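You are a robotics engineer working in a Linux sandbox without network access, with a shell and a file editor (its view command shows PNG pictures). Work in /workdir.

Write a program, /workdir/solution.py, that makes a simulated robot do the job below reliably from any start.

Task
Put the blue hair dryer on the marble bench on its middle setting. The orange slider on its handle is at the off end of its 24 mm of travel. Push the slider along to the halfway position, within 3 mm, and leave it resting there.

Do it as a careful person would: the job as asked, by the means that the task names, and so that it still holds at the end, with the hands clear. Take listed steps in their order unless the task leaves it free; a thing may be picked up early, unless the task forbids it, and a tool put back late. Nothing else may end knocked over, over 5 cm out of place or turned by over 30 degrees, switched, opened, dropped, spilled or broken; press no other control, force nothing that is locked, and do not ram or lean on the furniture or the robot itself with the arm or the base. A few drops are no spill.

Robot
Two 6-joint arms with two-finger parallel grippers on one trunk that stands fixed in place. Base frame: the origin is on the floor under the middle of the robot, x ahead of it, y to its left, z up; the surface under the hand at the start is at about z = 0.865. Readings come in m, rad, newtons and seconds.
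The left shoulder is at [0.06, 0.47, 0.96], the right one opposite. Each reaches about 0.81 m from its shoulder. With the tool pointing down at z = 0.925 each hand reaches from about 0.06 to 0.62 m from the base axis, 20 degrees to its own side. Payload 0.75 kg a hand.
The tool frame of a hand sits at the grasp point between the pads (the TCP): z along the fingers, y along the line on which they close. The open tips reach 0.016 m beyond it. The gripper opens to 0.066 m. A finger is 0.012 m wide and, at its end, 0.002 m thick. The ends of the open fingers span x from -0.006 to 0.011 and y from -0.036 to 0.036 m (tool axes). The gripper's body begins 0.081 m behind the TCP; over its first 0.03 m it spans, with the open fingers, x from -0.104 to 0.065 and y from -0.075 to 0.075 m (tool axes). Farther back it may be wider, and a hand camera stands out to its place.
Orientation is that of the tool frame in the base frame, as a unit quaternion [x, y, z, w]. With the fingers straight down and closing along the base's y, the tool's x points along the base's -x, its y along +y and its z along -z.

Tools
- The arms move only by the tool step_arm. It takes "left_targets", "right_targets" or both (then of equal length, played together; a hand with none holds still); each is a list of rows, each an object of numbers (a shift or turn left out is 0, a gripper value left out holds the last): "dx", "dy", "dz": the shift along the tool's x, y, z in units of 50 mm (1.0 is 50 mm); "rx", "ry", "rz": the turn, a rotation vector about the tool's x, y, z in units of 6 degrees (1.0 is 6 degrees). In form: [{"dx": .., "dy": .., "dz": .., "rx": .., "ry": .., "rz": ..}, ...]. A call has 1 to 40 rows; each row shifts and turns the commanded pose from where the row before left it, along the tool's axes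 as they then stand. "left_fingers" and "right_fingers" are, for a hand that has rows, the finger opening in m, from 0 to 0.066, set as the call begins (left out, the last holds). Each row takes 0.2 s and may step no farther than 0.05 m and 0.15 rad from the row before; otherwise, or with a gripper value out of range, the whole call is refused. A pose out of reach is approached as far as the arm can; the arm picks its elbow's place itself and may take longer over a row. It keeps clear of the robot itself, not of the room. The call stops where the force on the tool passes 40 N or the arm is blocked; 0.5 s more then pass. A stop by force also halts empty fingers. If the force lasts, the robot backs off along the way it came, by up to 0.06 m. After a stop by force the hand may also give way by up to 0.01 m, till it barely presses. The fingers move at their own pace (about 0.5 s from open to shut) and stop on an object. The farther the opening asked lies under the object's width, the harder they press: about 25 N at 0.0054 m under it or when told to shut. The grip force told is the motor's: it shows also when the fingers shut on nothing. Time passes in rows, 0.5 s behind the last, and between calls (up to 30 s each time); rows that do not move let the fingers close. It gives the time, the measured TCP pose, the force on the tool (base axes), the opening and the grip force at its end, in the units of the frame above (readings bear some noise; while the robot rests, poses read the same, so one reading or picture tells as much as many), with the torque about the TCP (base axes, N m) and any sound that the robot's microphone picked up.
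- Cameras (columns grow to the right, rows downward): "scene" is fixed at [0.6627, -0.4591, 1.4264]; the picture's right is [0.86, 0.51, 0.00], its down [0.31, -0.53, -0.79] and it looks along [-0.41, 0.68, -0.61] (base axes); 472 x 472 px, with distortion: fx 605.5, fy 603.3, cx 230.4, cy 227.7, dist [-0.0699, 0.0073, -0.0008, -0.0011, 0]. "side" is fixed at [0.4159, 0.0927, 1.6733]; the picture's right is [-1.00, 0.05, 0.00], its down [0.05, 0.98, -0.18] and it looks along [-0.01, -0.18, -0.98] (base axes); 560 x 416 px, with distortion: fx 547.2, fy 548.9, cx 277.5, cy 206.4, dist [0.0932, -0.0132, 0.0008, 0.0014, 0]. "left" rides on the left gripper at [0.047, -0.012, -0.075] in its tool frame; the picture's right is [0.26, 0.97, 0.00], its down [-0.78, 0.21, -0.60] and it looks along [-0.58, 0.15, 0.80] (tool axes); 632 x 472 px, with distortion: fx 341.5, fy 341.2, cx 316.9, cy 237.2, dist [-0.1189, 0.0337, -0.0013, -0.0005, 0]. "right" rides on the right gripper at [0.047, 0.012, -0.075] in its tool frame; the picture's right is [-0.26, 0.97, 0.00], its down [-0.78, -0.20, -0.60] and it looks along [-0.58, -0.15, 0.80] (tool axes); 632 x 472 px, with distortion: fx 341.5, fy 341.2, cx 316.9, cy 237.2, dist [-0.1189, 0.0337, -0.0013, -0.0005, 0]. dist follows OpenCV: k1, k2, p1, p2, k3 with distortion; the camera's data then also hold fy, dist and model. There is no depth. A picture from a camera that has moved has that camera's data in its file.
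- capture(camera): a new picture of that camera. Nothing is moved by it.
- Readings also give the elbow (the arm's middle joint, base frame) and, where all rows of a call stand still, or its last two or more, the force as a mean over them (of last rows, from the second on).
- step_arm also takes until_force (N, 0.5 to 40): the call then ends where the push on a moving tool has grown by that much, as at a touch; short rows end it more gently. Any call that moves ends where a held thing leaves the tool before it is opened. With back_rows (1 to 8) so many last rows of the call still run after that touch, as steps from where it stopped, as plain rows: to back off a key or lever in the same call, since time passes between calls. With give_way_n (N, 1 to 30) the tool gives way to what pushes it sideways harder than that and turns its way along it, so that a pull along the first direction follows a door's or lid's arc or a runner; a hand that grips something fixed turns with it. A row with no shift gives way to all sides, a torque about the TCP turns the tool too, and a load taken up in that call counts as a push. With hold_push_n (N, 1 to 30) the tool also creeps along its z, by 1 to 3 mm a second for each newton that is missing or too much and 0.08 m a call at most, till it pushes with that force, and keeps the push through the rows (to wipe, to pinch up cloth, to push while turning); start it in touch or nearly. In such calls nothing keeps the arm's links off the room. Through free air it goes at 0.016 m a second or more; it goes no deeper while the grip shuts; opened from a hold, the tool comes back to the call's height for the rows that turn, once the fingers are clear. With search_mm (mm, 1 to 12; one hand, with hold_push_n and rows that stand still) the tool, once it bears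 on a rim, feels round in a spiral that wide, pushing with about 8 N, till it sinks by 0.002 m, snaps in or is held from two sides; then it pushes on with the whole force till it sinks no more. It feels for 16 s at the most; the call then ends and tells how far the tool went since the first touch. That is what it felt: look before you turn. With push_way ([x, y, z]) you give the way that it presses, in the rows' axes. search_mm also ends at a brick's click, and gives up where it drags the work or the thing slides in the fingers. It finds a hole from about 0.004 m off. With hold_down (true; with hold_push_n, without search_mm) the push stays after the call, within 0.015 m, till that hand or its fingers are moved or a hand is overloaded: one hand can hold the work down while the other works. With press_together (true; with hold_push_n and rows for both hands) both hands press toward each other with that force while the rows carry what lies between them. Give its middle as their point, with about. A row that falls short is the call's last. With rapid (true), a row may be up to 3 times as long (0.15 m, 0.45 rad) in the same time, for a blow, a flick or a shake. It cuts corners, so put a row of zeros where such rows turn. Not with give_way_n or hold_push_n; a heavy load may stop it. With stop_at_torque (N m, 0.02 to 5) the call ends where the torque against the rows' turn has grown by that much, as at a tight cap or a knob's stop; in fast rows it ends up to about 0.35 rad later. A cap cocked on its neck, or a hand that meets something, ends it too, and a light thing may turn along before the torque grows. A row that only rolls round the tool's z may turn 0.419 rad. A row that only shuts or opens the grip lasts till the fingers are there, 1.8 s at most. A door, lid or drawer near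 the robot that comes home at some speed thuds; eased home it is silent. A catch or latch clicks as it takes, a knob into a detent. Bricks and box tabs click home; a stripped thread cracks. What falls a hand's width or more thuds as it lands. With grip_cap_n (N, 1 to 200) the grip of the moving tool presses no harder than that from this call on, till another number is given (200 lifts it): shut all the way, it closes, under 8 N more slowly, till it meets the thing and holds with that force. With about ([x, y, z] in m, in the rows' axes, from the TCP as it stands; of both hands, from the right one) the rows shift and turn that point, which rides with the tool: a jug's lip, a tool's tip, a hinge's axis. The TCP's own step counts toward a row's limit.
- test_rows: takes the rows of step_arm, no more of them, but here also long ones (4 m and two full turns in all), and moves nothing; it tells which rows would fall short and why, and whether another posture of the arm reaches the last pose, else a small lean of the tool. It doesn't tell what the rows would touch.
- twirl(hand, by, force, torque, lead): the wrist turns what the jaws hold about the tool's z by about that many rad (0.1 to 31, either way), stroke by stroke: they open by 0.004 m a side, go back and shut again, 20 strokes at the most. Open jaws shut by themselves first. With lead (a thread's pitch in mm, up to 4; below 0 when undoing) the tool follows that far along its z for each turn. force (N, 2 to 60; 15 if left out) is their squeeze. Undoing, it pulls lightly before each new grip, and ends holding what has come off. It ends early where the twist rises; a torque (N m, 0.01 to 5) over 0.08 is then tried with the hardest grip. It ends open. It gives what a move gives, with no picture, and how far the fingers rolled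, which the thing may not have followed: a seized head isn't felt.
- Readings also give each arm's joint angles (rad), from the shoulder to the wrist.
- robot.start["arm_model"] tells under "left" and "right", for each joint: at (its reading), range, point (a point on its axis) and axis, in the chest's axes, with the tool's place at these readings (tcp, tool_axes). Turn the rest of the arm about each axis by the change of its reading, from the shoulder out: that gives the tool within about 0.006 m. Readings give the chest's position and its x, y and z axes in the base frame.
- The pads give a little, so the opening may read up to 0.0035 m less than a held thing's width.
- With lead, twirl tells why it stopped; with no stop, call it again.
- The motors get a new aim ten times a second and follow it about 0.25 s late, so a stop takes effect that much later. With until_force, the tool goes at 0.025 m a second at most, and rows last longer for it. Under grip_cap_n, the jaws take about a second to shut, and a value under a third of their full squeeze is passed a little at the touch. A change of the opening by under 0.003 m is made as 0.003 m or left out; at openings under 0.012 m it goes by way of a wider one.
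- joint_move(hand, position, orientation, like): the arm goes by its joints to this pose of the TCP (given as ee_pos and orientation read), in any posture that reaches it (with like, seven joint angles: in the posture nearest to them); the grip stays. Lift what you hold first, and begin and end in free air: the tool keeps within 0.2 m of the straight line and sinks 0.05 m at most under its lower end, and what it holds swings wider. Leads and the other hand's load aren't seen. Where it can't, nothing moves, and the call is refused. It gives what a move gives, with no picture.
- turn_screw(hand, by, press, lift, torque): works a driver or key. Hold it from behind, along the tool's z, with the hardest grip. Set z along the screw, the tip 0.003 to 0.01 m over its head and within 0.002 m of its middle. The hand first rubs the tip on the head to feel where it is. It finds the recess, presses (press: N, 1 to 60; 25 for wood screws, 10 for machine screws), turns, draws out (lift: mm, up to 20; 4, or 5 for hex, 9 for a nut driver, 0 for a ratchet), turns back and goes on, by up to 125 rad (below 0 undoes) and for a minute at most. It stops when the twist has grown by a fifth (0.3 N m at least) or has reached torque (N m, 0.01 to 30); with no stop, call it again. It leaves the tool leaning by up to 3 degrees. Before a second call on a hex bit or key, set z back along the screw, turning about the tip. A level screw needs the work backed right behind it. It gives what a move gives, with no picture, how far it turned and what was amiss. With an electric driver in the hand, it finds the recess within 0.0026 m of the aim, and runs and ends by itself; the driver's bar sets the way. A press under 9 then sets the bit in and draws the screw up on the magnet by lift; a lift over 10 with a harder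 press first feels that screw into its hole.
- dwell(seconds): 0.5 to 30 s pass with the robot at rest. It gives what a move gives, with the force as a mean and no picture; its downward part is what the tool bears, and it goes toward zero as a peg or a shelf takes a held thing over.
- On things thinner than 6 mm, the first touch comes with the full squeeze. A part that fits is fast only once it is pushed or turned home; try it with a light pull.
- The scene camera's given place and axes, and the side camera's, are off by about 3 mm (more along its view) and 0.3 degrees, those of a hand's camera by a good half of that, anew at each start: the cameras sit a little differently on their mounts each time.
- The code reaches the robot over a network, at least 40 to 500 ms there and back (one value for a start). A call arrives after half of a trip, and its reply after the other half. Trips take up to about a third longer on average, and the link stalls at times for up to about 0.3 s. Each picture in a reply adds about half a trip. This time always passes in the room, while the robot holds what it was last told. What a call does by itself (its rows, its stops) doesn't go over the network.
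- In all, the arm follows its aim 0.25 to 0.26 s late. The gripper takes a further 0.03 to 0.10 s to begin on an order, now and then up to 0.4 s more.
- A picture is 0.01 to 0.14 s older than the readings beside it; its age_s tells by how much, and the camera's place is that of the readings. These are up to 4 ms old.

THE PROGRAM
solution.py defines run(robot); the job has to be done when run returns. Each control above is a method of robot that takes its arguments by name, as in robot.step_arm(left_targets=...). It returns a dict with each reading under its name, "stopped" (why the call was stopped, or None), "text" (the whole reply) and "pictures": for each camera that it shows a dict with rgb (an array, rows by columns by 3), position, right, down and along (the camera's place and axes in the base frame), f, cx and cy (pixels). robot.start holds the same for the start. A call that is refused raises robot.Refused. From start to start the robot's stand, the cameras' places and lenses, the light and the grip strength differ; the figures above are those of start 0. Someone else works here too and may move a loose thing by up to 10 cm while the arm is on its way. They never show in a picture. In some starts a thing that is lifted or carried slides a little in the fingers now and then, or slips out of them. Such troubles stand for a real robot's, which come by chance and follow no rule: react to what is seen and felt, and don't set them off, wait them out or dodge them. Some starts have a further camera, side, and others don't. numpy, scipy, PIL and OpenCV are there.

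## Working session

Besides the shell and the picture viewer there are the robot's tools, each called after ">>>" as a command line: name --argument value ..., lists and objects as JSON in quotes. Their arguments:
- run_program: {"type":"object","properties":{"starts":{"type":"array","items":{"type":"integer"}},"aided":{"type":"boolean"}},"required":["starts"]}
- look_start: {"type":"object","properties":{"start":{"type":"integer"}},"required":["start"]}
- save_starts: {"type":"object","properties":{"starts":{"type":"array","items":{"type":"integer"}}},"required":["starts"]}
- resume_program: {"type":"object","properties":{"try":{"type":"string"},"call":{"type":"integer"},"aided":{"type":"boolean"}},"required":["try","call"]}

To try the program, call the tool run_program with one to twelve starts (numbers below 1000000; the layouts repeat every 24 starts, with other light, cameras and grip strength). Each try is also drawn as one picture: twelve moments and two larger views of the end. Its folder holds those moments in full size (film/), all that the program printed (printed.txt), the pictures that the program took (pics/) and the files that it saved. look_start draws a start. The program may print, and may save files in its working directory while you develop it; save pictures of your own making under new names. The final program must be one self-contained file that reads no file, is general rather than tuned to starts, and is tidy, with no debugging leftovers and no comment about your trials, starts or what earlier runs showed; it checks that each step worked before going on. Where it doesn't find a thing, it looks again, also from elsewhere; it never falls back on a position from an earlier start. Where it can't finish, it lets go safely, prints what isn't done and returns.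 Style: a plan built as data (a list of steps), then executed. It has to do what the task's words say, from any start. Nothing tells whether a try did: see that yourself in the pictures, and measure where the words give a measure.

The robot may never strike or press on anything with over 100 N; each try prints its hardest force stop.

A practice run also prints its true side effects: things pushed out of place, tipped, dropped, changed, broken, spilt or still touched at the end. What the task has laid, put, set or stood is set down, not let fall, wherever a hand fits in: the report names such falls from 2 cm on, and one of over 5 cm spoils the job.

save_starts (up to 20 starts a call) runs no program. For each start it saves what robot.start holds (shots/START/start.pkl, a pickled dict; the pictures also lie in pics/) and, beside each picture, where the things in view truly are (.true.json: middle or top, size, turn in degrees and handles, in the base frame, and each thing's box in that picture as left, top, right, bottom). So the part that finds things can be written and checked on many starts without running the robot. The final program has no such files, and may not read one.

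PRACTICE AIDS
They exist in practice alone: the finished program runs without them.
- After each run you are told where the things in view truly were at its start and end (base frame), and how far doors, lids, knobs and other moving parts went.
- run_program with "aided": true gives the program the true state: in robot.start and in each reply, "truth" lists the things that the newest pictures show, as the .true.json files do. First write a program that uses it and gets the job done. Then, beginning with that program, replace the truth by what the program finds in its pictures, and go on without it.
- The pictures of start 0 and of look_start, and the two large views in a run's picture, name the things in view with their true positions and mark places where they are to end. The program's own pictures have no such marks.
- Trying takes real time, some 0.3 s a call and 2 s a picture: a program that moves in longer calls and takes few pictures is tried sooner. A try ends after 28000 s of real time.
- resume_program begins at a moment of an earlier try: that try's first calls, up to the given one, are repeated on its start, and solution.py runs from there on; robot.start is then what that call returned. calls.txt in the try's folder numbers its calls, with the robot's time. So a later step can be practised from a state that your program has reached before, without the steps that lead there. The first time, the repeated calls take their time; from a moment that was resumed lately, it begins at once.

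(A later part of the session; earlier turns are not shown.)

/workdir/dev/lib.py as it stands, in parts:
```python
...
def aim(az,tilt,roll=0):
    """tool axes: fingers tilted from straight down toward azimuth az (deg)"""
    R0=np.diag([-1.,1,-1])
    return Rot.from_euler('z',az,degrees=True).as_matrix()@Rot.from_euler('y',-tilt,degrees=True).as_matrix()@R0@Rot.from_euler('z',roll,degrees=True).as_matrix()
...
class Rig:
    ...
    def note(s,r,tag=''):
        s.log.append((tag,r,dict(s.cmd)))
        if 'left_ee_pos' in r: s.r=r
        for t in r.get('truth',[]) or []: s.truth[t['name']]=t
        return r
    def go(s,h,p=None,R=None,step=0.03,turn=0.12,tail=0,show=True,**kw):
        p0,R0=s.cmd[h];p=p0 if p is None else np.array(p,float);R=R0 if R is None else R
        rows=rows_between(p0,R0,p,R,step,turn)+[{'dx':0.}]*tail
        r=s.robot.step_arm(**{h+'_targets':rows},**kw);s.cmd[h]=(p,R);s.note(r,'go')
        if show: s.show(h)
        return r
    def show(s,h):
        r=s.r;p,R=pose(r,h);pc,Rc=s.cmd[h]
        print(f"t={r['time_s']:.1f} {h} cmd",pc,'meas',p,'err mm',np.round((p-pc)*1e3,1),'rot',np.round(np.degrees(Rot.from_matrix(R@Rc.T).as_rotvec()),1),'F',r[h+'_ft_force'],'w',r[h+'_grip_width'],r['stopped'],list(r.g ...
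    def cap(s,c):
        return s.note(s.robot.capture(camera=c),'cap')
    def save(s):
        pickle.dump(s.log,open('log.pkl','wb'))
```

View /workdir/z.png

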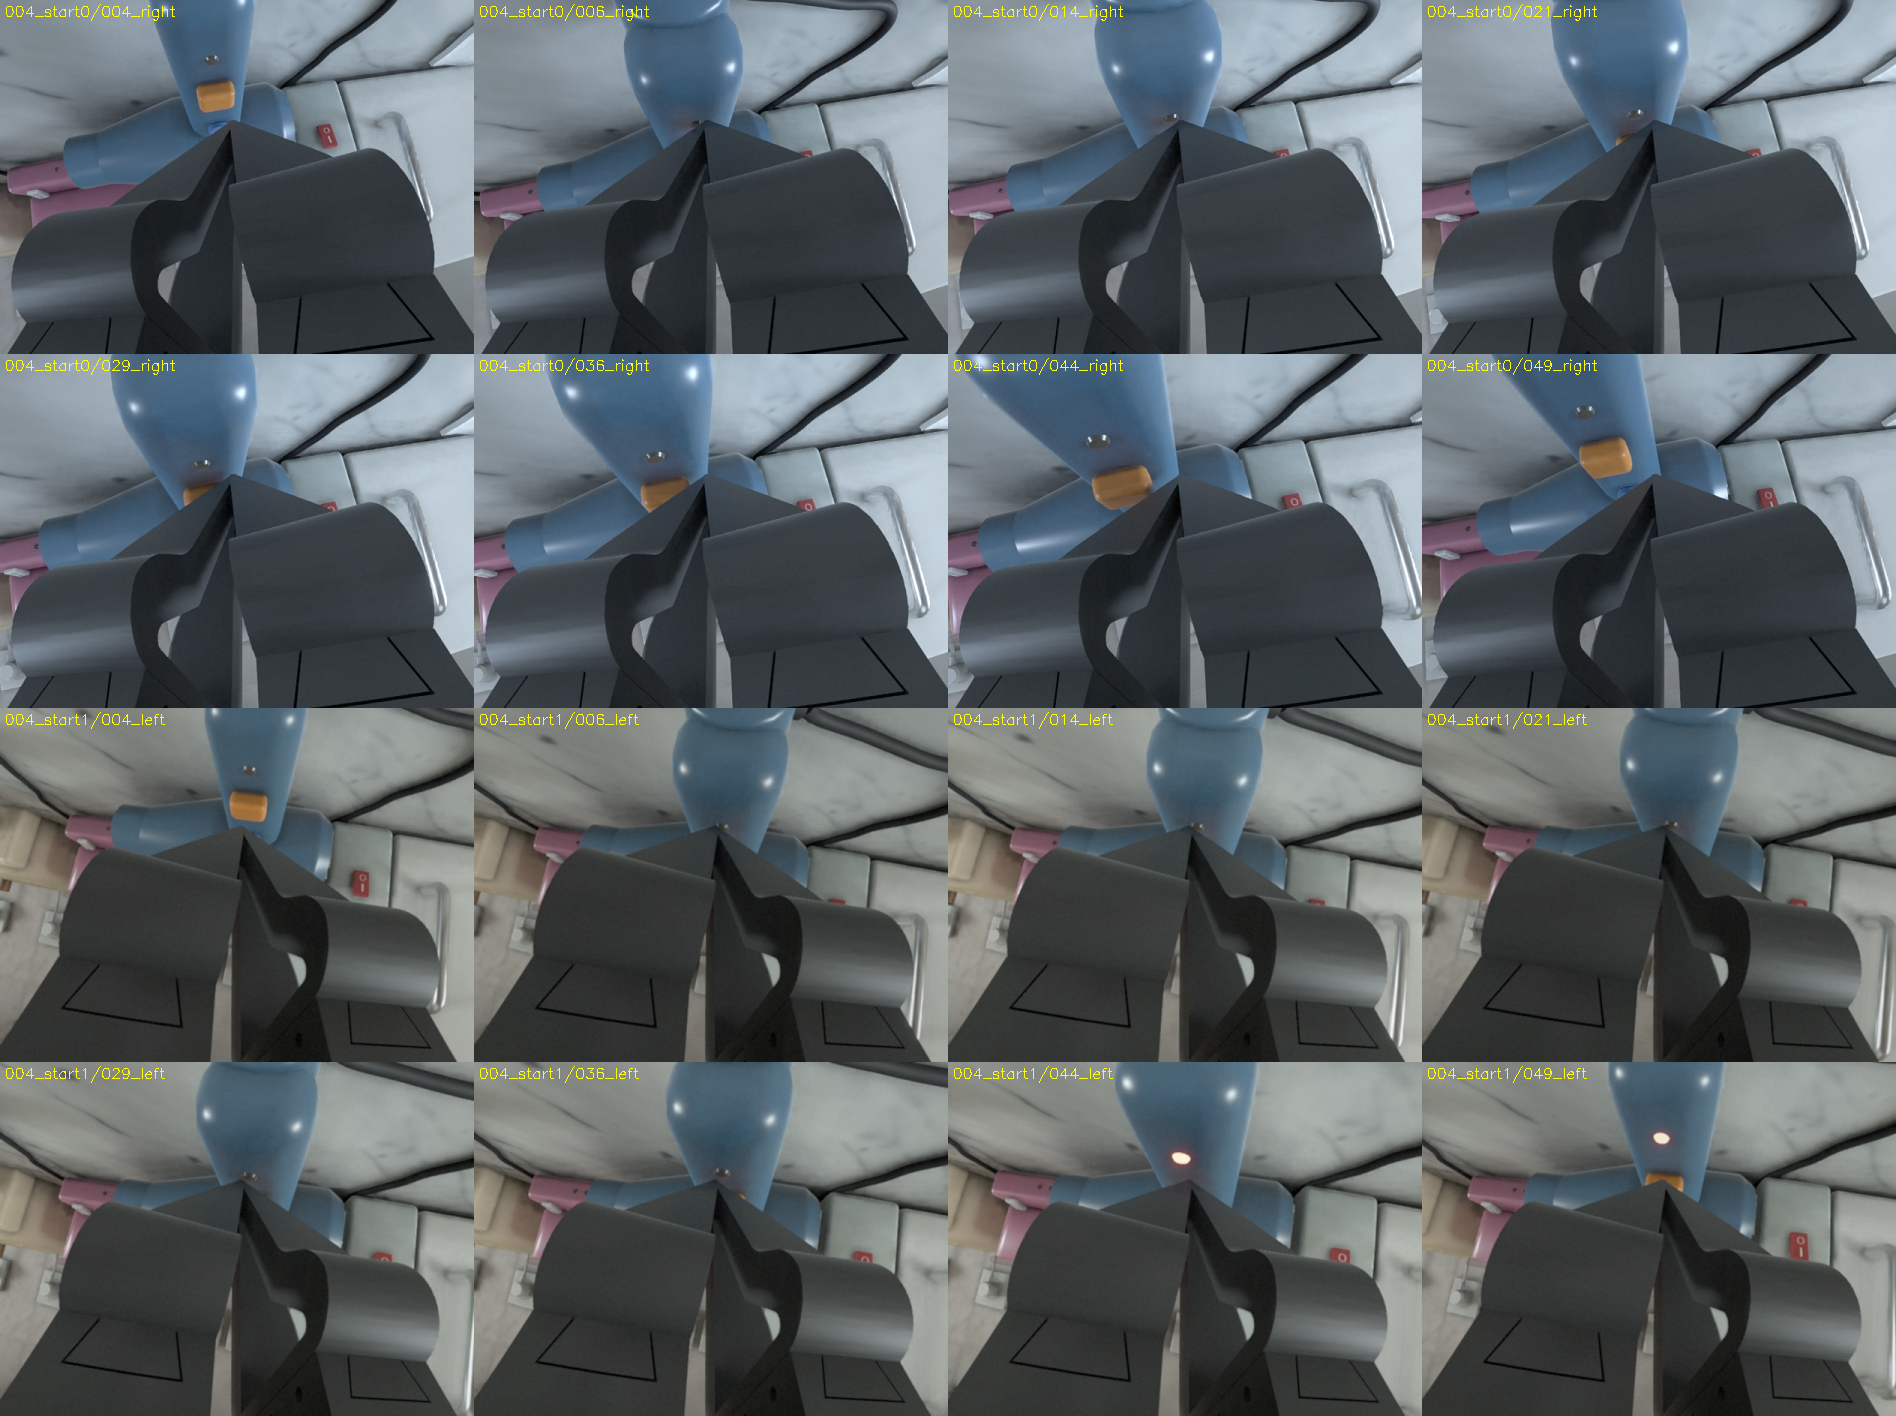

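```bash
cd /workdir; cat > dev/kin.py <<'E'
import numpy as np,pickle
from scipy.spatial.transform import Rotation as Rot
J6=[0,1,3,4,5,6]
class Kin:
    def __init__(s,start,h):
        m=start['arm_model'][h];s.at=np.array(m['at'])[J6];s.pt=np.array(m['point'])[J6]+start['chest position'];s.ax=np.array(m['axis'])[J6]
        s.ax/=np.linalg.norm(s.ax,axis=1)[:,None]
        s.tcp=np.array(m['tcp'])+start['chest position'];s.R=Rot.from_matrix(np.array(m['tool_axes']).T).as_matrix();s.rng=np.array(m['range'])[J6]
    def fk(s,q):
        R=np.eye(3);t=np.zeros(3);P=[];A=[]
        for i in range(6):
            P.append(R@s.pt[i]+t);A.append(R@s.ax[i])
            Ri=Rot.from_rotvec(s.ax[i]*(q[i]-s.at[i])).as_matrix()
            t=t+R@(s.pt[i]-Ri@s.pt[i]);R=R@Ri
        p=R@s.tcp+t;P=np.array(P);A=np.array(A)
        return p,R@s.R,np.vstack([np.cross(A,p-P).T,A.T]),P
    def ik(s,p,R,q):
        q=np.array(q,float)
        for i in range(100):
            a,B,J,_=s.fk(q);e=np.r_[p-a,Rot.from_matrix(R@B.T).as_rotvec()]
            if np.abs(e).max()<1e-6:return q
            d=J.T@np.linalg.solve(J@J.T+1e-5*np.eye(6),e);q+=d*min(1,0.3/np.abs(d).max())
        return None
E
cat > dev/stiff.py <<'E'
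import sys;sys.path.insert(0,'dev')
from kin import *
np.set_printoptions(precision=2,suppress=True,linewidth=160)
for run,s,h in [('003_start0',0,'right'),('004_start0',0,'right'),('004_start1',1,'left'),('004_start2',2,'right')]:
    st=pickle.load(open(f'shots/{s}/start.pkl','rb'));K=Kin(st,h)
    L=pickle.load(open(f'runs/{run}/log.pkl','rb'));E=[];T=[]
    for tag,r,cmd in L:
        if tag!='go':continue
        q=np.array(r[h+'_joint angles'])[J6];p,R,J,_=K.fk(q)
        pm=np.array(r[h+'_ee_pos']);Rm=Rot.from_quat(r[h+'_orientation']).as_matrix()
        e=np.r_[cmd[h][0]-pm,Rot.from_matrix(cmd[h][1]@Rm.T).as_rotvec()]
        dq=np.linalg.solve(J,e);tau=-J.T@np.r_[r[h+'_ft_force'],r[h+'_torque']]
        E.append(dq);T.append(tau)
        if run in('003_start0','004_start1'):print(np.degrees(dq),tau,(p-pm)*1e3)
    E=np.array(E);T=np.array(T)
    print(run,[np.polyfit(E[:,i],T[:,i],1) for i in range(6)])
E
python3 dev/stiff.py
```

```text
[-0.01  0.01 -0.02 -0.    0.   -0.01] [-0.16 -0.07 -0.1   0.08  0.05 -0.  ] [-0.21 -0.08  0.35]
[ 0.02  0.59 -0.52 -0.49 -0.76  0.11] [ 1.63 -1.43 -5.45 -0.51 -3.82 -0.04] [-0.67  0.22  0.27]
[ 0.    0.55 -0.37 -0.35 -0.45  0.13] [ 1.33 -1.12 -4.54 -0.51 -3.3  -0.12] [-0.44  0.29 -0.54]
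[-0.02  0.55 -0.39 -0.19 -0.34  0.02] [ 1.1  -0.66 -3.95 -0.49 -2.96 -0.13] [-0.42  0.58 -0.16]
[-0.23  0.75 -0.9   0.07 -0.42  0.02] [ 0.96 -1.51 -5.66 -0.44 -4.08  0.04] [ 0.24 -0.13  0.74]
[-0.22  0.68 -0.59 -0.03 -0.22  0.09] [ 1.13 -1.57 -5.77 -0.41 -3.87  0.06] [-0.38  0.07  0.02]
[-0.12  0.81 -0.96  0.01  0.05  0.07] [ 1.16 -1.52 -5.95 -0.43 -4.12  0.05] [-0.02 -0.08  0.84]
[-0.2   0.72 -0.64  0.08 -0.13  0.04] [ 1.34 -2.03 -6.04 -0.41 -3.9   0.05] [ 0.12 -0.15  0.13]
[-0.24  0.61 -0.64  0.15 -0.05 -0.07] [ 2.18 -2.12 -6.46 -0.31 -4.27  0.02] [-0.07 -0.19 -0.4 ]
[-0.19  0.59 -0.75  0.06  0.02 -0.03] [ 1.48 -1.85 -6.33 -0.4  -4.27  0.05] [ 0.34 -0.27  0.05]
[-0.02  0.27 -0.17 -0.15 -0.13  0.33] [ 1.17  0.39 -2.11  0.   -1.83  0.04] [ 0.24 -0.37  0.05]
[ 0.09 -0.05  0.36 -0.38 -0.25  0.47] [-0.58  2.9   3.85  0.34  1.94 -0.01] [ 0.07 -0.23  0.27]
[ 0.07 -0.33  0.46 -0.34 -0.44  0.31] [-1.12  2.8   4.52  0.27  2.46 -0.05] [-0.29  0.44  0.33]
[ 0.12 -0.62  0.48 -0.37 -0.41  0.2 ] [-0.7   1.76  4.25  0.33  2.51 -0.06] [0.52 0.   0.31]
[ 0.07 -0.89  0.38 -0.3  -0.27  0.12] [-0.19  2.2   5.04  0.52  2.89 -0.09] [ 0.2  -0.61 -0.4 ]
[ 0.14 -0.59 -0.15 -0.12 -0.13 -0.1 ] [ 0.76 -1.71 -1.98 -0.16 -0.97 -0.03] [-0.37  0.51  0.5 ]
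[ 0.13 -0.24 -0.44 -0.12  0.    0.01] [ 1.41 -2.95 -5.53 -0.53 -3.16 -0.03] [ 0.4  -0.26  0.55]
[ 0.16  0.11 -0.16 -0.28 -0.26  0.18] [ 1.93 -2.37 -5.96 -0.33 -3.8   0.06] [-0.28  0.41  0.68]
[ 0.14  0.53 -0.61 -0.21  0.11  0.16] [ 2.11 -1.75 -6.13 -0.43 -4.19 -0.05] [ 0.04 -0.14 -0.21]
[ 0.12  0.4  -0.33 -0.1   0.    0.02] [ 2.14 -1.61 -6.03 -0.34 -4.18  0.  ] [-0.29  0.08  0.62]
[ 0.03  0.36 -0.46  0.02  0.12 -0.18] [ 2.12 -2.01 -6.09 -0.29 -4.12  0.05] [-0.39  0.25  0.88]
[ 0.03  0.27 -0.58  0.07  0.16 -0.25] [ 2.16 -2.02 -5.96 -0.25 -4.01  0.06] [-0.55  0.37 -0.68]
[-0.02  0.17 -0.58  0.16 -0.04 -0.33] [ 1.63 -2.67 -5.68 -0.37 -3.53  0.03] [-0.05  0.18  0.15]
[ 0.02  0.07 -0.42  0.03  0.   -0.24] [ 1.27 -3.21 -6.46 -0.54 -3.92  0.04] [-0.53  0.09 -0.47]
[-0.01  0.   -0.47  0.07 -0.05 -0.29] [ 1.26 -3.15 -6.12 -0.49 -3.7   0.04] [-0.27 -0.06 -0.02]
[-0.04  0.04  0.08 -0.08 -0.41 -0.03] [ 0.88  0.66 -1.09  0.03 -1.37 -0.03] [ 0.03 -0.09  0.4 ]
[-0.02  0.12  0.33 -0.22 -0.48  0.01] [ 1.    1.96  0.75  0.28 -0.42 -0.05] [-0.04  0.07  0.47]
[-0.02  0.19  0.37 -0.21 -0.4   0.03] [-0.22  2.96  3.04  0.32  1.16 -0.06] [0.04 0.33 0.75]
[-0.01  0.26  0.52 -0.27 -0.43  0.11] [-0.13  3.76  3.77  0.39  1.46 -0.1 ] [0.   0.07 0.75]
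[-0.05  0.28  0.67 -0.15 -0.56 -0.04] [ 0.17  3.61  3.41  0.44  1.18 -0.06] [0.11 0.26 1.03]
003_start0 [array([-67.31,   0.96]), array([-102.86,   -0.11]), array([483.34,  -0.87]), array([-51.37,  -0.26]), array([-297.22,   -3.07]), array([-5.92, -0.01])]
004_start0 [array([76.95,  0.83]), array([73.57,  0.88]), array([296.95,  -1.6 ]), array([ 3.25, -0.2 ]), array([-49.94,  -1.9 ]), array([-6.68, -0.02])]
[ 0.17  0.42 -0.1  -0.85 -0.73  0.93] [ 1.4  -1.47 -5.55 -0.86 -3.85 -0.04] [ 0.03  0.17 -0.32]
[-0.09  0.23  0.9  -0.7  -0.63  1.01] [-0.51  2.51  1.27  0.11 -0.11 -0.04] [-0.24 -0.29 -0.38]
[ 0.07  0.96  0.72 -0.05 -0.6   0.38] [-0.34  5.31  3.83  0.69  0.59 -0.05] [-0.16  0.1  -0.52]
[-0.19  1.33  0.06  0.21 -0.48  0.09] [ 0.43  3.28 -2.03 -0.13 -2.63  0.05] [ 0.05 -0.11 -0.12]
[-0.41  1.54 -0.36  0.59 -0.27 -0.37] [ 0.55  3.58 -2.31 -0.15 -3.07  0.04] [ 0.31  0.19 -0.95]
[-0.55  1.49 -0.22  0.34 -0.39 -0.3 ] [ 0.38  3.36 -2.75 -0.29 -3.12  0.05] [-0.13 -0.75  0.35]
[-0.65  1.43 -0.14  0.33 -0.3  -0.28] [ 0.25  3.62 -2.41 -0.25 -2.9   0.03] [ 0.31 -0.02  0.25]
[-0.66  1.43 -0.12  0.09 -0.21 -0.05] [ 0.2   3.94 -2.02 -0.17 -2.61  0.05] [-0.35 -0.11 -0.52]
[-0.7   1.34 -0.02  0.18 -0.11 -0.18] [ 0.12  2.63 -2.95 -0.4  -2.77  0.04] [ 0.19  0.63 -0.17]
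[-0.79  1.34 -0.03  0.24 -0.15 -0.3 ] [-0.01  3.2  -2.54 -0.3  -2.59  0.05] [ 0.28  0.2  -0.17]
[-0.77  1.31 -0.03  0.15  0.02 -0.18] [-0.78  3.64 -2.35 -0.42 -2.61  0.03] [0.35 0.25 0.68]
[-0.87  1.44 -0.18  0.21 -0.04 -0.29] [-0.51  2.99 -2.81 -0.43 -2.69  0.04] [-0.09  0.33 -0.75]
[-0.89  1.45 -0.2   0.22 -0.03 -0.33] [-0.17  2.84 -2.89 -0.4  -2.78  0.04] [-0.6  -0.33 -0.67]
[-0.92  1.35 -0.    0.16 -0.12 -0.27] [-0.49  2.77 -2.9  -0.48 -2.72  0.02] [0.19 0.72 0.03]
[-0.93  1.43 -0.18  0.24 -0.05 -0.38] [-0.31  3.32 -2.44 -0.36 -2.63  0.02] [ 0.   -0.52  0.43]
[-0.95  1.39 -0.1   0.21 -0.09 -0.35] [-0.55  2.88 -2.72 -0.42 -2.69  0.02] [ 0.05  0.17 -0.01]
[-0.55  1.38 -0.12  0.35 -0.04 -0.31] [ 1.19  2.58 -2.56 -0.18 -2.68 -0.02] [-0.08 -0.3  -0.51]
[-0.54  1.39 -0.12  0.39 -0.13 -0.29] [ 0.52  3.03 -2.75 -0.2  -2.98  0.07] [ 0.42  0.18 -0.06]
[-0.63  1.39 -0.11  0.18 -0.11 -0.14] [ 0.44  3.1  -2.95 -0.24 -3.15  0.07] [-0.05 -0.27  0.17]
[ 0.05 -2.04  0.2   0.2   0.05 -0.43] [-2.16 -0.97  3.92  0.26  3.86  0.05] [-0.42  0.08 -0.52]
004_start1 [array([7.59, 0.05]), array([75.16,  1.36]), array([321.01,  -1.85]), array([ 4.29, -0.24]), array([ 4.37, -2.19]), array([-3.52,  0.02])]
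004_start2 [array([76.91,  0.63]), array([45.45,  1.68]), array([429.84,  -3.53]), array([29.5 ,  0.02]), array([-39.11,  -1.97]), array([-3.88,  0.05])]
```

```bash
cd /workdir; cat > dev/e3.py <<'E'
def run(robot):
    g=Rig(robot)
    h='right'
    R=aim(35,45)
    p=np.array([0.46,-0.17,0.95])
    g.go(h,p,R,right_fingers=0.0,tail=2)
    p[2]=0.885
    g.go(h,p,step=0.01,tail=3)
    for i in range(10):
        p=p+[0,0,-0.01]; g.go(h,p,step=0.005,tail=2)
    t=np.array([np.sin(np.radians(35)),-np.cos(np.radians(35)),0]);r=np.array([-t[1],t[0],0])
    print('tangential')
    for i in range(6):
        p=p+0.01*t; g.go(h,p,step=0.005,tail=2)
    for i in range(6):
        p=p-0.01*t; g.go(h,p,step=0.005,tail=2)
    print('radial')
    for i in range(5):
        p=p+0.004*r; g.go(h,p,step=0.005,tail=2)
    for i in range(10):
        p=p-0.004*r; g.go(h,p,step=0.005,tail=2)
    g.cap('scene')
    p[2]=0.95;g.go(h,p,step=0.02,tail=2)
    p[2]=0.88;g.go(h,p,step=0.01,tail=2)
    print('holdpush')
    for i in range(3):
        r=g.go(h,tail=10,hold_push_n=10,push_way=list(R.T@[0,0,-1.]),hold_down=True)
    print(r['text'])
    r=robot.dwell(seconds=3);g.note(r);g.show(h)
    p[2]=1.05;g.go(h,p,step=0.02,tail=2)
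    g.go(h,tail=4)
    g.save()
E
cat dev/lib.py dev/e3.py > solution.py
```

```text
(no output)
```

>>> run_program --starts '[0]' --aided true

```text
start 0: the program ran to its end; ended at 76 s after 48 calls; force stops 2, the hardest at 40 N; side effects: none; picture: runs/005_start0/film.png
truly, at the start (base frame, m): hair dryer switch middle [0.523, -0.025, 0.926], slid to 0.0 (shut 0.0, open 0.024); hair dryer cool button middle [0.574, -0.025, 0.924], slid to -0.0 (shut 0.0, open 0.003); hot towel cabinet switch middle [0.628, 0.075, 0.93], turned to -0.0 degrees (shut 0.0, open 18.0); hair straightener switch middle [0.539, -0.337, 0.903], turned to -0.0 degrees (shut 0.0, open 18.0); white flannel middle [0.556, 0.297, 0.868], its own corners [[0.478, 0.381, 0.868], [0.473, 0.224, 0.869], [0.63, 0.217, 0.87], [0.635, 0.373, 0.869]], 100% lying open; hot towel cabinet door middle [0.64, 0.239, 0.974], turned to 0.0 degrees (shut 0.0, open 105.0); hair dryer middle [0.573, -0.06, 0.907], turned -90.0 degrees; hair straightener middle [0.54, -0.445, 0.882], turned -90.0 degrees; hair straightener jaw middle [0.54, -0.495, 0.905], turned to -0.0 degrees (shut 0.0, open 10.0); heated roller set switch middle [0.719, -0.262, 0.909], turned to -0.0 degrees (shut 0.0, open 18.0); wax disc middle [0.655, -0.4, 0.886], turned -90.0 degrees; hot towel cabinet middle [0.761, 0.21, 0.97], turned -90.0 degrees; wax disc middle [0.655, -0.4, 0.872], turned -90.0 degrees
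truly, at the end (base frame, m): hair dryer switch middle [0.523, -0.025, 0.926], slid to 0.0 (shut 0.0, open 0.024); hair dryer cool button middle [0.574, -0.025, 0.924], slid to -0.0 (shut 0.0, open 0.003); hair straightener switch middle [0.539, -0.337, 0.903], turned to -0.0 degrees (shut 0.0, open 18.0); hair dryer middle [0.573, -0.06, 0.907], turned -90.0 degrees; hair straightener middle [0.54, -0.445, 0.882], turned -90.0 degrees; hot towel cabinet switch middle [0.628, 0.075, 0.93], turned to -0.0 degrees (shut 0.0, open 18.0); heated roller set switch middle [0.719, -0.262, 0.909], turned to -0.0 degrees (shut 0.0, open 18.0); white flannel middle [0.556, 0.297, 0.868], its own corners [[0.478, 0.381, 0.868], [0.473, 0.224, 0.869], [0.63, 0.217, 0.87], [0.635, 0.373, 0.869]], 100% lying open; hot towel cabinet door middle [0.64, 0.239, 0.974], turned to 0.0 degrees (shut 0.0, open 105.0); heated roller middle [0.772, -0.138, 0.939], turned -10.0 degrees; heated roller middle [0.772, -0.18, 0.939], turned 70.0 degrees; wax disc middle [0.655, -0.4, 0.886], turned -90.0 degrees; heated roller middle [0.772, -0.096, 0.939], turned -90.0 degrees; heated roller middle [0.772, -0.222, 0.939], turned 150.0 degrees; wax disc middle [0.655, -0.4, 0.872], turned -90.0 degrees; heated roller set lid middle [0.799, -0.18, 0.983], turned to -0.0 degrees (shut 0.0, open 98.0)
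truly, parts that move: hair dryer switch slides from 0 (shut) to 24 (open) mm: 0 at the start, 0 to 0 on the way, 0 at the end; hair dryer cool button slides from 0 (shut) to 3 (open) mm: -0 at the start, -0 to -0 on the way, -0 at the end; hot towel cabinet switch turns from 0 (shut) to 18 (open) degrees: -0 at the start, -0 to -0 on the way, -0 at the end; hair straightener switch turns from 0 (shut) to 18 (open) degrees: -0 at the start, -0 to -0 on the way, -0 at the end; hot towel cabinet door turns from 0 (shut) to 105 (open) degrees: 0 at the start, 0 to 0 on the way, 0 at the end; hair straightener jaw turns from 0 (shut) to 10 (open) degrees: -0 at the start, -0 to -0 on the way, -0 at the end; heated roller set switch turns from 0 (shut) to 18 (open) degrees: -0 at the start, -0 to -0 on the way, -0 at the end; heated roller set lid turns from 0 (shut) to 98 (open) degrees: -0 at the start, -0 to -0 on the way, -0 at the end
5 right cmd [ 0.4469 -0.1792  0.785 ] meas [ 0.4631 -0.1373  0.8779] err mm [16.2 41.9 92.9] rot [  5.7 -10.1  -2.5] F [15.3, 11.4, 3.9] w 0.0 None []
t=54.7 right cmd [ 0.4436 -0.1815  0.785 ] meas [ 0.4601 -0.1392  0.8779] err mm [16.5 42.3 92.9] rot [  5.8 -10.2  -2.5] F [15.8, 11.6, 4.8] w 0.0 None []
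t=57.5 right cmd [ 0.4436 -0.1815  0.95  ] meas [ 0.4267 -0.1575  1.0142] err mm [-16.9  24.   64.2] rot [ 3.6 -7.4 -2.3] F [2.1, 0.1, -7.6] w 0.0 None []
t=59.9 right cmd [ 0.4436 -0.1815  0.88  ] meas [ 0.4386 -0.1495  0.9676] err mm [-5.  32.  87.6] rot [ 5.3 -9.3 -2.4] F [-0.5, 1.8, 2.7] w 0.0 None []
holdpush
t=62.6 right cmd [ 0.4436 -0.1815  0.88  ] meas [ 0.4449 -0.1443  0.9215] err mm [ 1.3 37.2 41.5] rot [ 5.4 -8.9 -2. ] F [1.8, 1.7, 4.6] w 0.0 None []
t=65.4 right cmd [ 0.4436 -0.1815  0.88  ] meas [ 0.4513 -0.1415  0.878 ] err mm [ 7.7 40.  -2. ] rot [ 5.4 -9.2 -2.2] F [-8.6, -6.3, 10.9] w 0.0 None []
t=68.1 right cmd [ 0.4436 -0.1815  0.88  ] meas [ 0.4525 -0.1409  0.8778] err mm [ 8.9 40.6 -2.2] rot [ 5.6 -9.6 -2.2] F [-10.0, -7.5, 13.9] w 0.0 None []
time_s: 68.1
left_ee_pos: [0.3368, 0.1098, 1.0319]
left_orientation: [0.0, 1.0, 0.002, -0.003]
left_ft_force: [-0.6, -1.6, -0.8]
left_mean force: [0.16, -0.22, -0.14]
left_torque: [0.03, 0.01, 0.0]
left_grip_width: 0.0661
left_gripper_force: 0.1
left_joint angles: [0.915, 0.339, 0.0, 1.203, 0.005, 1.607, 0.913]
left_elbow: [0.155, 0.346, 1.223]
right_ee_pos: [0.4525, -0.1409, 0.8778]
right_orientation: [-0.252, 0.846, 0.127, 0.453]
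right_ft_force: [-10.0, -7.5, 13.9]
right_mean force: [-10.81, -8.23, 13.78]
right_still pressing with: 10
right_torque: [-0.1, 0.27, 0.03]
right_grip_width: 0.0
right_gripper_force: 0.5
right_joint angles: [0.761, 0.349, 0.0, 2.107, -2.615, 0.326, 2.733]
right_elbow: [0.175, -0.3612, 1.2209]
right joints allow a turn about the tool's z of: [0.349, -5.76]
chest position: [-0.0005, 0.0002, 0.9602]
chest axes: [[1.0, 0.0, 0.0003], [0.0, 1.0, 0.0001], [-0.0003, -0.0001, 1.0]]
stops so far: 2, the hardest at 40 N
t=71.7 right cmd [ 0.4436 -0.1815  0.88  ] meas [ 0.453  -0.1405  0.8777] err mm [ 9.4 41.  -2.3] rot [ 5.7 -9.8 -2.2] F [-9.8, -7.4, 14.3] w 0.0 None []
t=74.4 right cmd [ 0.4436 -0.1815  1.05  ] meas [ 0.4256 -0.1578  1.0171] err mm [-18.   23.7 -32.9] rot [ 3.6 -7.4 -2.2] F [0.9, -0.7, -9.3] w 0.0 None []
t=76.0 right cmd [ 0.4436 -0.1815  1.05  ] meas [ 0.4257 -0.1574  1.0179] err mm [-17.9  24.1 -32.1] rot [ 3.6 -7.4 -2.3] F [1.6, -0.9, -8.6] w 0.0 None []
```

```bash
cd /workdir; cut -c1-260 runs/005_start0/printed.txt | head -46; python3 - <<'E'
import pickle
L=pickle.load(open('runs/005_start0/log.pkl','rb'))
for t,r,c in L[:30]:
    if t=='go':print(r['right_joint angles'],r['right_torque'],r.get('right_mean force'),[l for l in r['text'].split('\n') if not l.startswith(('left','right_','chest','time','right j'))])
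E
```

```text
t=2.8 right cmd [ 0.46 -0.17  0.95] meas [ 0.4596 -0.1677  0.959 ] err mm [-0.4  2.3  9. ] rot [ 0.7 -0.4 -0. ] F [0.5, 2.6, 7.0] w 0.0 None []
t=5.3 right cmd [ 0.46  -0.17   0.885] meas [ 0.4616 -0.1679  0.8927] err mm [1.6 2.1 7.7] rot [ 0.5 -0.2  0.1] F [-0.6, 4.8, 4.6] w 0.0 None []
t=6.9 right cmd [ 0.46  -0.17   0.875] meas [ 0.4617 -0.1674  0.8851] err mm [ 1.7  2.6 10.1] rot [ 0.7 -0.2  0. ] F [-2.6, 0.8, 5.1] w 0.0 None []
t=8.5 right cmd [ 0.46  -0.17   0.865] meas [ 0.4625 -0.1664  0.884 ] err mm [ 2.5  3.6 19. ] rot [ 0.9 -0.5  0.2] F [-15.2, -10.5, 14.5] w 0.0 None []
t=10.0 right cmd [ 0.46  -0.17   0.855] meas [ 0.4657 -0.1651  0.8797] err mm [ 5.7  4.9 24.7] rot [ 1.9 -2.1 -0.6] F [-5.0, -9.2, 16.5] w 0.0 None []
t=11.6 right cmd [ 0.46  -0.17   0.845] meas [ 0.4681 -0.1646  0.8789] err mm [ 8.1  5.4 33.9] rot [ 2.5 -3.1 -0.2] F [-9.8, -11.8, 26.1] w 0.0 None []
t=12.9 right cmd [ 0.46  -0.17   0.835] meas [ 0.4691 -0.1612  0.8794] err mm [ 9.1  8.8 44.4] rot [ 3.2 -4.1 -0.1] F [-2.9, -0.6, -3.2] w 0.0 stopped in row 4 (right hand): the force on the tool passed its limit at 40 N (the readings are from after the stop);
t=14.4 right cmd [ 0.46  -0.17   0.825] meas [ 0.4706 -0.161   0.8791] err mm [10.6  9.  54.1] rot [ 3.6 -4.5 -0.2] F [-7.7, -5.2, 10.1] w 0.0 None []
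t=16.0 right cmd [ 0.46  -0.17   0.815] meas [ 0.4743 -0.1588  0.8787] err mm [14.3 11.2 63.7] rot [ 4.6 -5.9 -0.3] F [-12.7, -10.7, 18.3] w 0.0 None []
t=17.6 right cmd [ 0.46  -0.17   0.805] meas [ 0.4772 -0.1571  0.8781] err mm [17.2 12.9 73.1] rot [ 5.3 -6.8 -0.3] F [-16.2, -11.1, 24.0] w 0.0 None []
t=18.9 right cmd [ 0.46  -0.17   0.795] meas [ 0.4794 -0.1554  0.8786] err mm [19.4 14.6 83.6] rot [ 5.9 -7.8 -0.3] F [2.3, 0.2, -0.5] w 0.0 stopped in row 4 (right hand): the force on the tool passed its limit at 40 N (the readings are from after the stop); t
t=20.4 right cmd [ 0.46  -0.17   0.785] meas [ 0.481  -0.1546  0.8782] err mm [21.  15.4 93.2] rot [ 6.4 -8.4 -0.4] F [-8.9, -7.6, 9.2] w 0.0 None []
tangential
t=22.0 right cmd [ 0.4657 -0.1782  0.785 ] meas [ 0.4832 -0.1567  0.8781] err mm [17.5 21.5 93.1] rot [ 5.1 -9.5  1.4] F [-12.3, -5.2, 5.4] w 0.0 None []
t=23.5 right cmd [ 0.4715 -0.1864  0.785 ] meas [ 0.4874 -0.1614  0.8781] err mm [15.9 25.  93.1] rot [ 4.6 -9.8  1.5] F [-16.3, 4.4, 10.3] w 0.001 None []
t=24.5 right cmd [ 0.4772 -0.1946  0.785 ] meas [ 0.4885 -0.1626  0.8782] err mm [11.3 32.  93.2] rot [ 4.5 -9.7  1.3] F [-14.8, 3.2, 7.6] w 0.001 None []
t=25.7 right cmd [ 0.4829 -0.2028  0.785 ] meas [ 0.4913 -0.1659  0.8782] err mm [ 8.4 36.9 93.2] rot [ 4.6 -9.8  0.9] F [-12.0, 6.3, 8.5] w 0.001 None []
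t=27.2 right cmd [ 0.4887 -0.211   0.785 ] meas [ 0.4957 -0.1719  0.8783] err mm [ 7.  39.1 93.3] rot [ 4.4 -9.9  0.1] F [-7.9, 10.0, 6.3] w 0.001 None []
t=28.0 right cmd [ 0.4944 -0.2191  0.785 ] meas [ 0.4962 -0.1726  0.8783] err mm [ 1.8 46.5 93.3] rot [ 4.5 -9.9 -0. ] F [-7.4, 6.9, 5.9] w 0.001 None []
t=29.5 right cmd [ 0.4887 -0.211   0.785 ] meas [ 0.4969 -0.1733  0.8782] err mm [ 8.2 37.7 93.2] rot [ 5.4 -9.3 -2.3] F [-4.7, -4.1, 7.2] w 0.0 None []
t=31.1 right cmd [ 0.4829 -0.2028  0.785 ] meas [ 0.4956 -0.1716  0.8782] err mm [12.7 31.2 93.2] rot [ 5.3 -9.3 -3.3] F [0.4, -7.3, 7.8] w 0.0007 None []
t=32.6 right cmd [ 0.4772 -0.1946  0.785 ] meas [ 0.4917 -0.1651  0.8783] err mm [14.5 29.5 93.3] rot [ 5.2 -9.5 -3.4] F [-2.4, -8.5, 8.0] w 0.001 None []
t=34.2 right cmd [ 0.4715 -0.1864  0.785 ] meas [ 0.4864 -0.1574  0.8778] err mm [14.9 29.  92.8] rot [ 5.3 -9.6 -3.5] F [-4.1, -11.3, 8.6] w 0.001 None []
t=35.8 right cmd [ 0.4657 -0.1782  0.785 ] meas [ 0.4808 -0.1492  0.8782] err mm [15.1 29.  93.2] rot [ 5.2 -9.5 -3.3] F [-4.6, -11.6, 8.5] w 0.001 None []
t=37.3 right cmd [ 0.46  -0.17   0.785] meas [ 0.4754 -0.14    0.8781] err mm [15.4 30.  93.1] rot [ 5.2 -9.5 -3.3] F [-5.2, -12.4, 9.4] w 0.001 None []
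radial
t=38.5 right cmd [ 0.4633 -0.1677  0.785 ] meas [ 0.4747 -0.1348  0.8782] err mm [11.4 32.9 93.2] rot [ 5.2 -9.4 -2.9] F [-10.4, -12.2, 8.4] w 0.0003 None []
t=39.6 right cmd [ 0.4666 -0.1654  0.785 ] meas [ 0.4758 -0.13    0.8781] err mm [ 9.2 35.4 93.1] rot [ 5.2 -9.2 -2.6] F [-11.8, -12.4, 7.2] w 0.0003 None []
t=40.8 right cmd [ 0.4698 -0.1631  0.785 ] meas [ 0.478  -0.1275  0.8782] err mm [ 8.2 35.6 93.2] rot [ 5.1 -9.1 -2.5] F [-12.1, -11.1, 7.2] w 0.0 None []
t=42.0 right cmd [ 0.4731 -0.1608  0.785 ] meas [ 0.4807 -0.1241  0.8782] err mm [ 7.6 36.7 93.2] rot [ 5.2 -9.1 -2.3] F [-12.0, -11.5, 7.1] w 0.0 None []
t=43.1 right cmd [ 0.4764 -0.1585  0.785 ] meas [ 0.4834 -0.1214  0.8781] err mm [ 7.  37.1 93.1] rot [ 5.1 -9.  -2.2] F [-13.7, -11.1, 5.9] w 0.0 None []
t=44.3 right cmd [ 0.4731 -0.1608  0.785 ] meas [ 0.4834 -0.1212  0.8781] err mm [10.3 39.6 93.1] rot [ 5.2 -9.  -2.2] F [3.3, 2.0, 6.5] w 0.0 None []
t=45.4 right cmd [ 0.4698 -0.1631  0.785 ] meas [ 0.4829 -0.1219  0.8779] err mm [13.1 41.2 92.9] rot [ 5.3 -9.6 -2.3] F [14.5, 11.4, 1.7] w 0.0 None []
t=46.6 right cmd [ 0.4666 -0.1654  0.785 ] meas [ 0.4806 -0.1241  0.8781] err mm [14.  41.3 93.1] rot [ 5.4 -9.7 -2.3] F [15.1, 11.9, 1.8] w 0.0 None []
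t=47.7 right cmd [ 0.4633 -0.1677  0.785 ] meas [ 0.4776 -0.1267  0.878 ] err mm [14.3 41.  93. ] rot [ 5.4 -9.7 -2.3] F [15.4, 10.8, 2.3] w 0.0 None []
t=48.9 right cmd [ 0.46  -0.17   0.785] meas [ 0.4755 -0.1286  0.878 ] err mm [15.5 41.4 93. ] rot [ 5.4 -9.8 -2.4] F [15.1, 11.3, 2.1] w 0.0 None []
t=50.0 right cmd [ 0.4567 -0.1723  0.785 ] meas [ 0.4727 -0.1308  0.8779] err mm [16.  41.5 92.9] rot [ 5.5 -9.9 -2.4] F [14.5, 11.2, 2.5] w 0.0 None []
t=51.2 right cmd [ 0.4534 -0.1746  0.785 ] meas [ 0.4697 -0.1328  0.8779] err mm [16.3 41.8 92.9] rot [  5.6 -10.   -2.5] F [15.6, 11.1, 4.3] w 0.0 None []
t=52.4 right cmd [ 0.4502 -0.1769  0.785 ] meas [ 0.4659 -0.1355  0.8779] err mm [15.7 41.4 92.9] rot [  5.5 -10.   -2.4] F [16.4, 10.8, 3.2] w 0.0 None []
t=53.5 right cmd [ 0.4469 -0.1792  0.785 ] meas [ 0.4631 -0.1373  0.8779] err mm [16.2 41.9 92.9] rot [  5.7 -10.1  -2.5] F [15.3, 11.4, 3.9] w 0.0 None []
t=54.7 right cmd [ 0.4436 -0.1815  0.785 ] meas [ 0.4601 -0.1392  0.8779] err mm [16.5 42.3 92.9] rot [  5.8 -10.2  -2.5] F [15.8, 11.6, 4.8] w 0.0 None []
t=57.5 right cmd [ 0.4436 -0.1815  0.95  ] meas [ 0.4267 -0.1575  1.0142] err mm [-16.9  24.   64.2] rot [ 3.6 -7.4 -2.3] F [2.1, 0.1, -7.6] w 0.0 None []
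t=59.9 right cmd [ 0.4436 -0.1815  0.88  ] meas [ 0.4386 -0.1495  0.9676] err mm [-5.  32.  87.6] rot [ 5.3 -9.3 -2.4] F [-0.5, 1.8, 2.7] w 0.0 None []
holdpush
t=62.6 right cmd [ 0.4436 -0.1815  0.88  ] meas [ 0.4449 -0.1443  0.9215] err mm [ 1.3 37.2 41.5] rot [ 5.4 -8.9 -2. ] F [1.8, 1.7, 4.6] w 0.0 None []
t=65.4 right cmd [ 0.4436 -0.1815  0.88  ] meas [ 0.4513 -0.1415  0.878 ] err mm [ 7.7 40.  -2. ] rot [ 5.4 -9.2 -2.2] F [-8.6, -6.3, 10.9] w 0.0 None []
[0.661, 0.133, 0.0, 1.963, -0.134, 0.25, 0.168] [-0.32, 0.25, -0.05] [1.31, 2.99, 6.28] []
[0.656, 0.269, 0.0, 2.033, -0.557, 0.052, 0.59] [-0.24, 0.21, -0.21] [0.13, 3.87, 4.84] []
[0.656, 0.288, 0.0, 2.039, -0.897, 0.033, 0.932] [-0.24, 0.08, -0.27] [-2.5, 2.01, 4.27] []
[0.658, 0.293, 0.0, 2.039, -1.269, 0.028, 1.304] [-0.21, 0.09, -0.3] [-15.25, -9.29, 13.83] []
[0.661, 0.312, 0.0, 2.049, -2.47, 0.066, 2.515] [-0.1, 0.36, 0.06] [-10.71, -13.14, 16.61] []
[0.656, 0.319, 0.0, 2.054, -2.773, 0.094, 2.812] [-0.17, 0.36, -0.02] [-8.84, -11.63, 26.07] []
[0.661, 0.326, 0.0, 2.056, -2.84, 0.122, 2.876] [0.16, -0.39, 0.02] None ['stops so far: 1, the hardest at 40 N', 'stopped in row 4 (right hand): the force on the tool passed its limit at 40 N (the readings are from after the stop); the commanded pose is now the measured one']
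[0.658, 0.332, 0.0, 2.056, -2.876, 0.134, 2.915] [-0.16, 0.36, 0.03] [-7.74, -5.34, 9.25] ['stops so far: 1, the hardest at 40 N']
[0.658, 0.346, 0.0, 2.054, -2.93, 0.176, 2.971] [-0.2, 0.35, -0.08] [-14.15, -10.4, 18.33] ['stops so far: 1, the hardest at 40 N']
[0.658, 0.358, 0.0, 2.054, -2.967, 0.208, 3.007] [-0.19, 0.32, -0.02] [-15.96, -11.44, 24.37] ['stops so far: 1, the hardest at 40 N']
[0.658, 0.365, 0.0, 2.054, -2.981, 0.236, 3.019] [-0.03, -0.02, 0.08] None ['stops so far: 2, the hardest at 40 N', 'stopped in row 4 (right hand): the force on the tool passed its limit at 40 N (the readings are from after the stop); the commanded pose is now the measured one']
[0.658, 0.374, 0.0, 2.054, -2.986, 0.257, 3.025] [-0.17, 0.29, 0.08] [-8.43, -7.74, 9.36] ['stops so far: 2, the hardest at 40 N']
[0.646, 0.374, 0.0, 2.053, -3.051, 0.255, 3.039] [0.16, -0.37, 0.11] [-12.16, -3.51, 5.87] ['stops so far: 2, the hardest at 40 N']
[0.632, 0.375, 0.0, 2.049, -3.067, 0.253, 3.039] [0.12, 0.25, -0.3] [-15.24, 2.61, 8.63] ['stops so far: 2, the hardest at 40 N']
[0.63, 0.375, 0.0, 2.049, -3.067, 0.253, 3.039] [0.02, 0.23, -0.29] None ['right hand out of reach, approached as far as the arm can: row 2 (row 2: joint 4, 6 at its end (1 is at the shoulder); short by 0.005 m and 0.017 rad)', 'stops so far: 2, the hardest at 40 N']
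[0.621, 0.377, 0.0, 2.047, -3.067, 0.255, 3.039] [0.0, 0.2, -0.14] None ['right hand out of reach, approached as far as the arm can: row 3 (row 3: joint 4, 6 at its end (1 is at the shoulder); short by 0.005 m and 0.017 rad)', 'stops so far: 2, the hardest at 40 N']
[0.607, 0.377, 0.0, 2.047, -3.068, 0.255, 3.04] [0.18, 0.11, -0.23] [-8.39, 9.96, 6.53] ['stops so far: 2, the hardest at 40 N']
[0.606, 0.377, 0.0, 2.047, -3.068, 0.255, 3.04] [-0.04, 0.0, -0.08] None ['right hand out of reach, approached as far as the arm can: row 1 (row 1: joint 4, 6 at its end (1 is at the shoulder); short by 0.005 m and 0.017 rad)', 'stops so far: 2, the hardest at 40 N']
[0.613, 0.377, 0.0, 2.047, -2.974, 0.257, 2.993] [-0.03, -0.05, 0.08] [-4.02, -4.05, 7.1] ['stops so far: 2, the hardest at 40 N']
[0.625, 0.379, 0.0, 2.046, -2.887, 0.26, 2.923] [-0.2, 0.12, 0.06] [-0.49, -6.69, 7.54] ['stops so far: 2, the hardest at 40 N']
[0.649, 0.38, 0.0, 2.044, -2.8, 0.267, 2.854] [-0.14, 0.04, 0.04] [-2.22, -9.43, 7.49] ['stops so far: 2, the hardest at 40 N']
[0.675, 0.382, 0.0, 2.042, -2.719, 0.276, 2.791] [-0.17, 0.03, 0.06] [-4.01, -11.84, 8.67] ['stops so far: 2, the hardest at 40 N']
[0.702, 0.384, 0.0, 2.037, -2.639, 0.279, 2.728] [-0.15, 0.1, 0.07] [-3.83, -11.02, 7.82] ['stops so far: 2, the hardest at 40 N']
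[0.73, 0.387, 0.0, 2.03, -2.562, 0.288, 2.669] [-0.16, 0.06, 0.07] [-4.87, -12.62, 9.0] ['stops so far: 2, the hardest at 40 N']
[0.738, 0.394, 0.0, 2.018, -2.545, 0.281, 2.653] [-0.01, -0.33, -0.07] [-11.19, -13.9, 8.36] ['stops so far: 2, the hardest at 40 N']
[0.742, 0.403, 0.0, 2.0, -2.524, 0.269, 2.63] [-0.01, -0.36, -0.05] [-12.54, -12.72, 7.94] ['stops so far: 2, the hardest at 40 N']
[0.744, 0.408, 0.0, 1.986, -2.508, 0.26, 2.613] [0.02, -0.3, -0.09] [-12.72, -12.0, 7.3] ['stops so far: 2, the hardest at 40 N']
[0.744, 0.419, 0.0, 1.967, -2.498, 0.253, 2.601] [-0.02, -0.33, -0.09] [-13.72, -11.39, 7.13] ['stops so far: 2, the hardest at 40 N']
[0.744, 0.426, 0.0, 1.951, -2.475, 0.243, 2.576] [0.03, -0.3, -0.06] [-14.14, -10.84, 6.9] ['stops so far: 2, the hardest at 40 N']
[0.744, 0.428, 0.0, 1.951, -2.489, 0.244, 2.592] [-0.06, 0.36, 0.09] [2.37, 1.67, 5.73] ['stops so far: 2, the hardest at 40 N']
```

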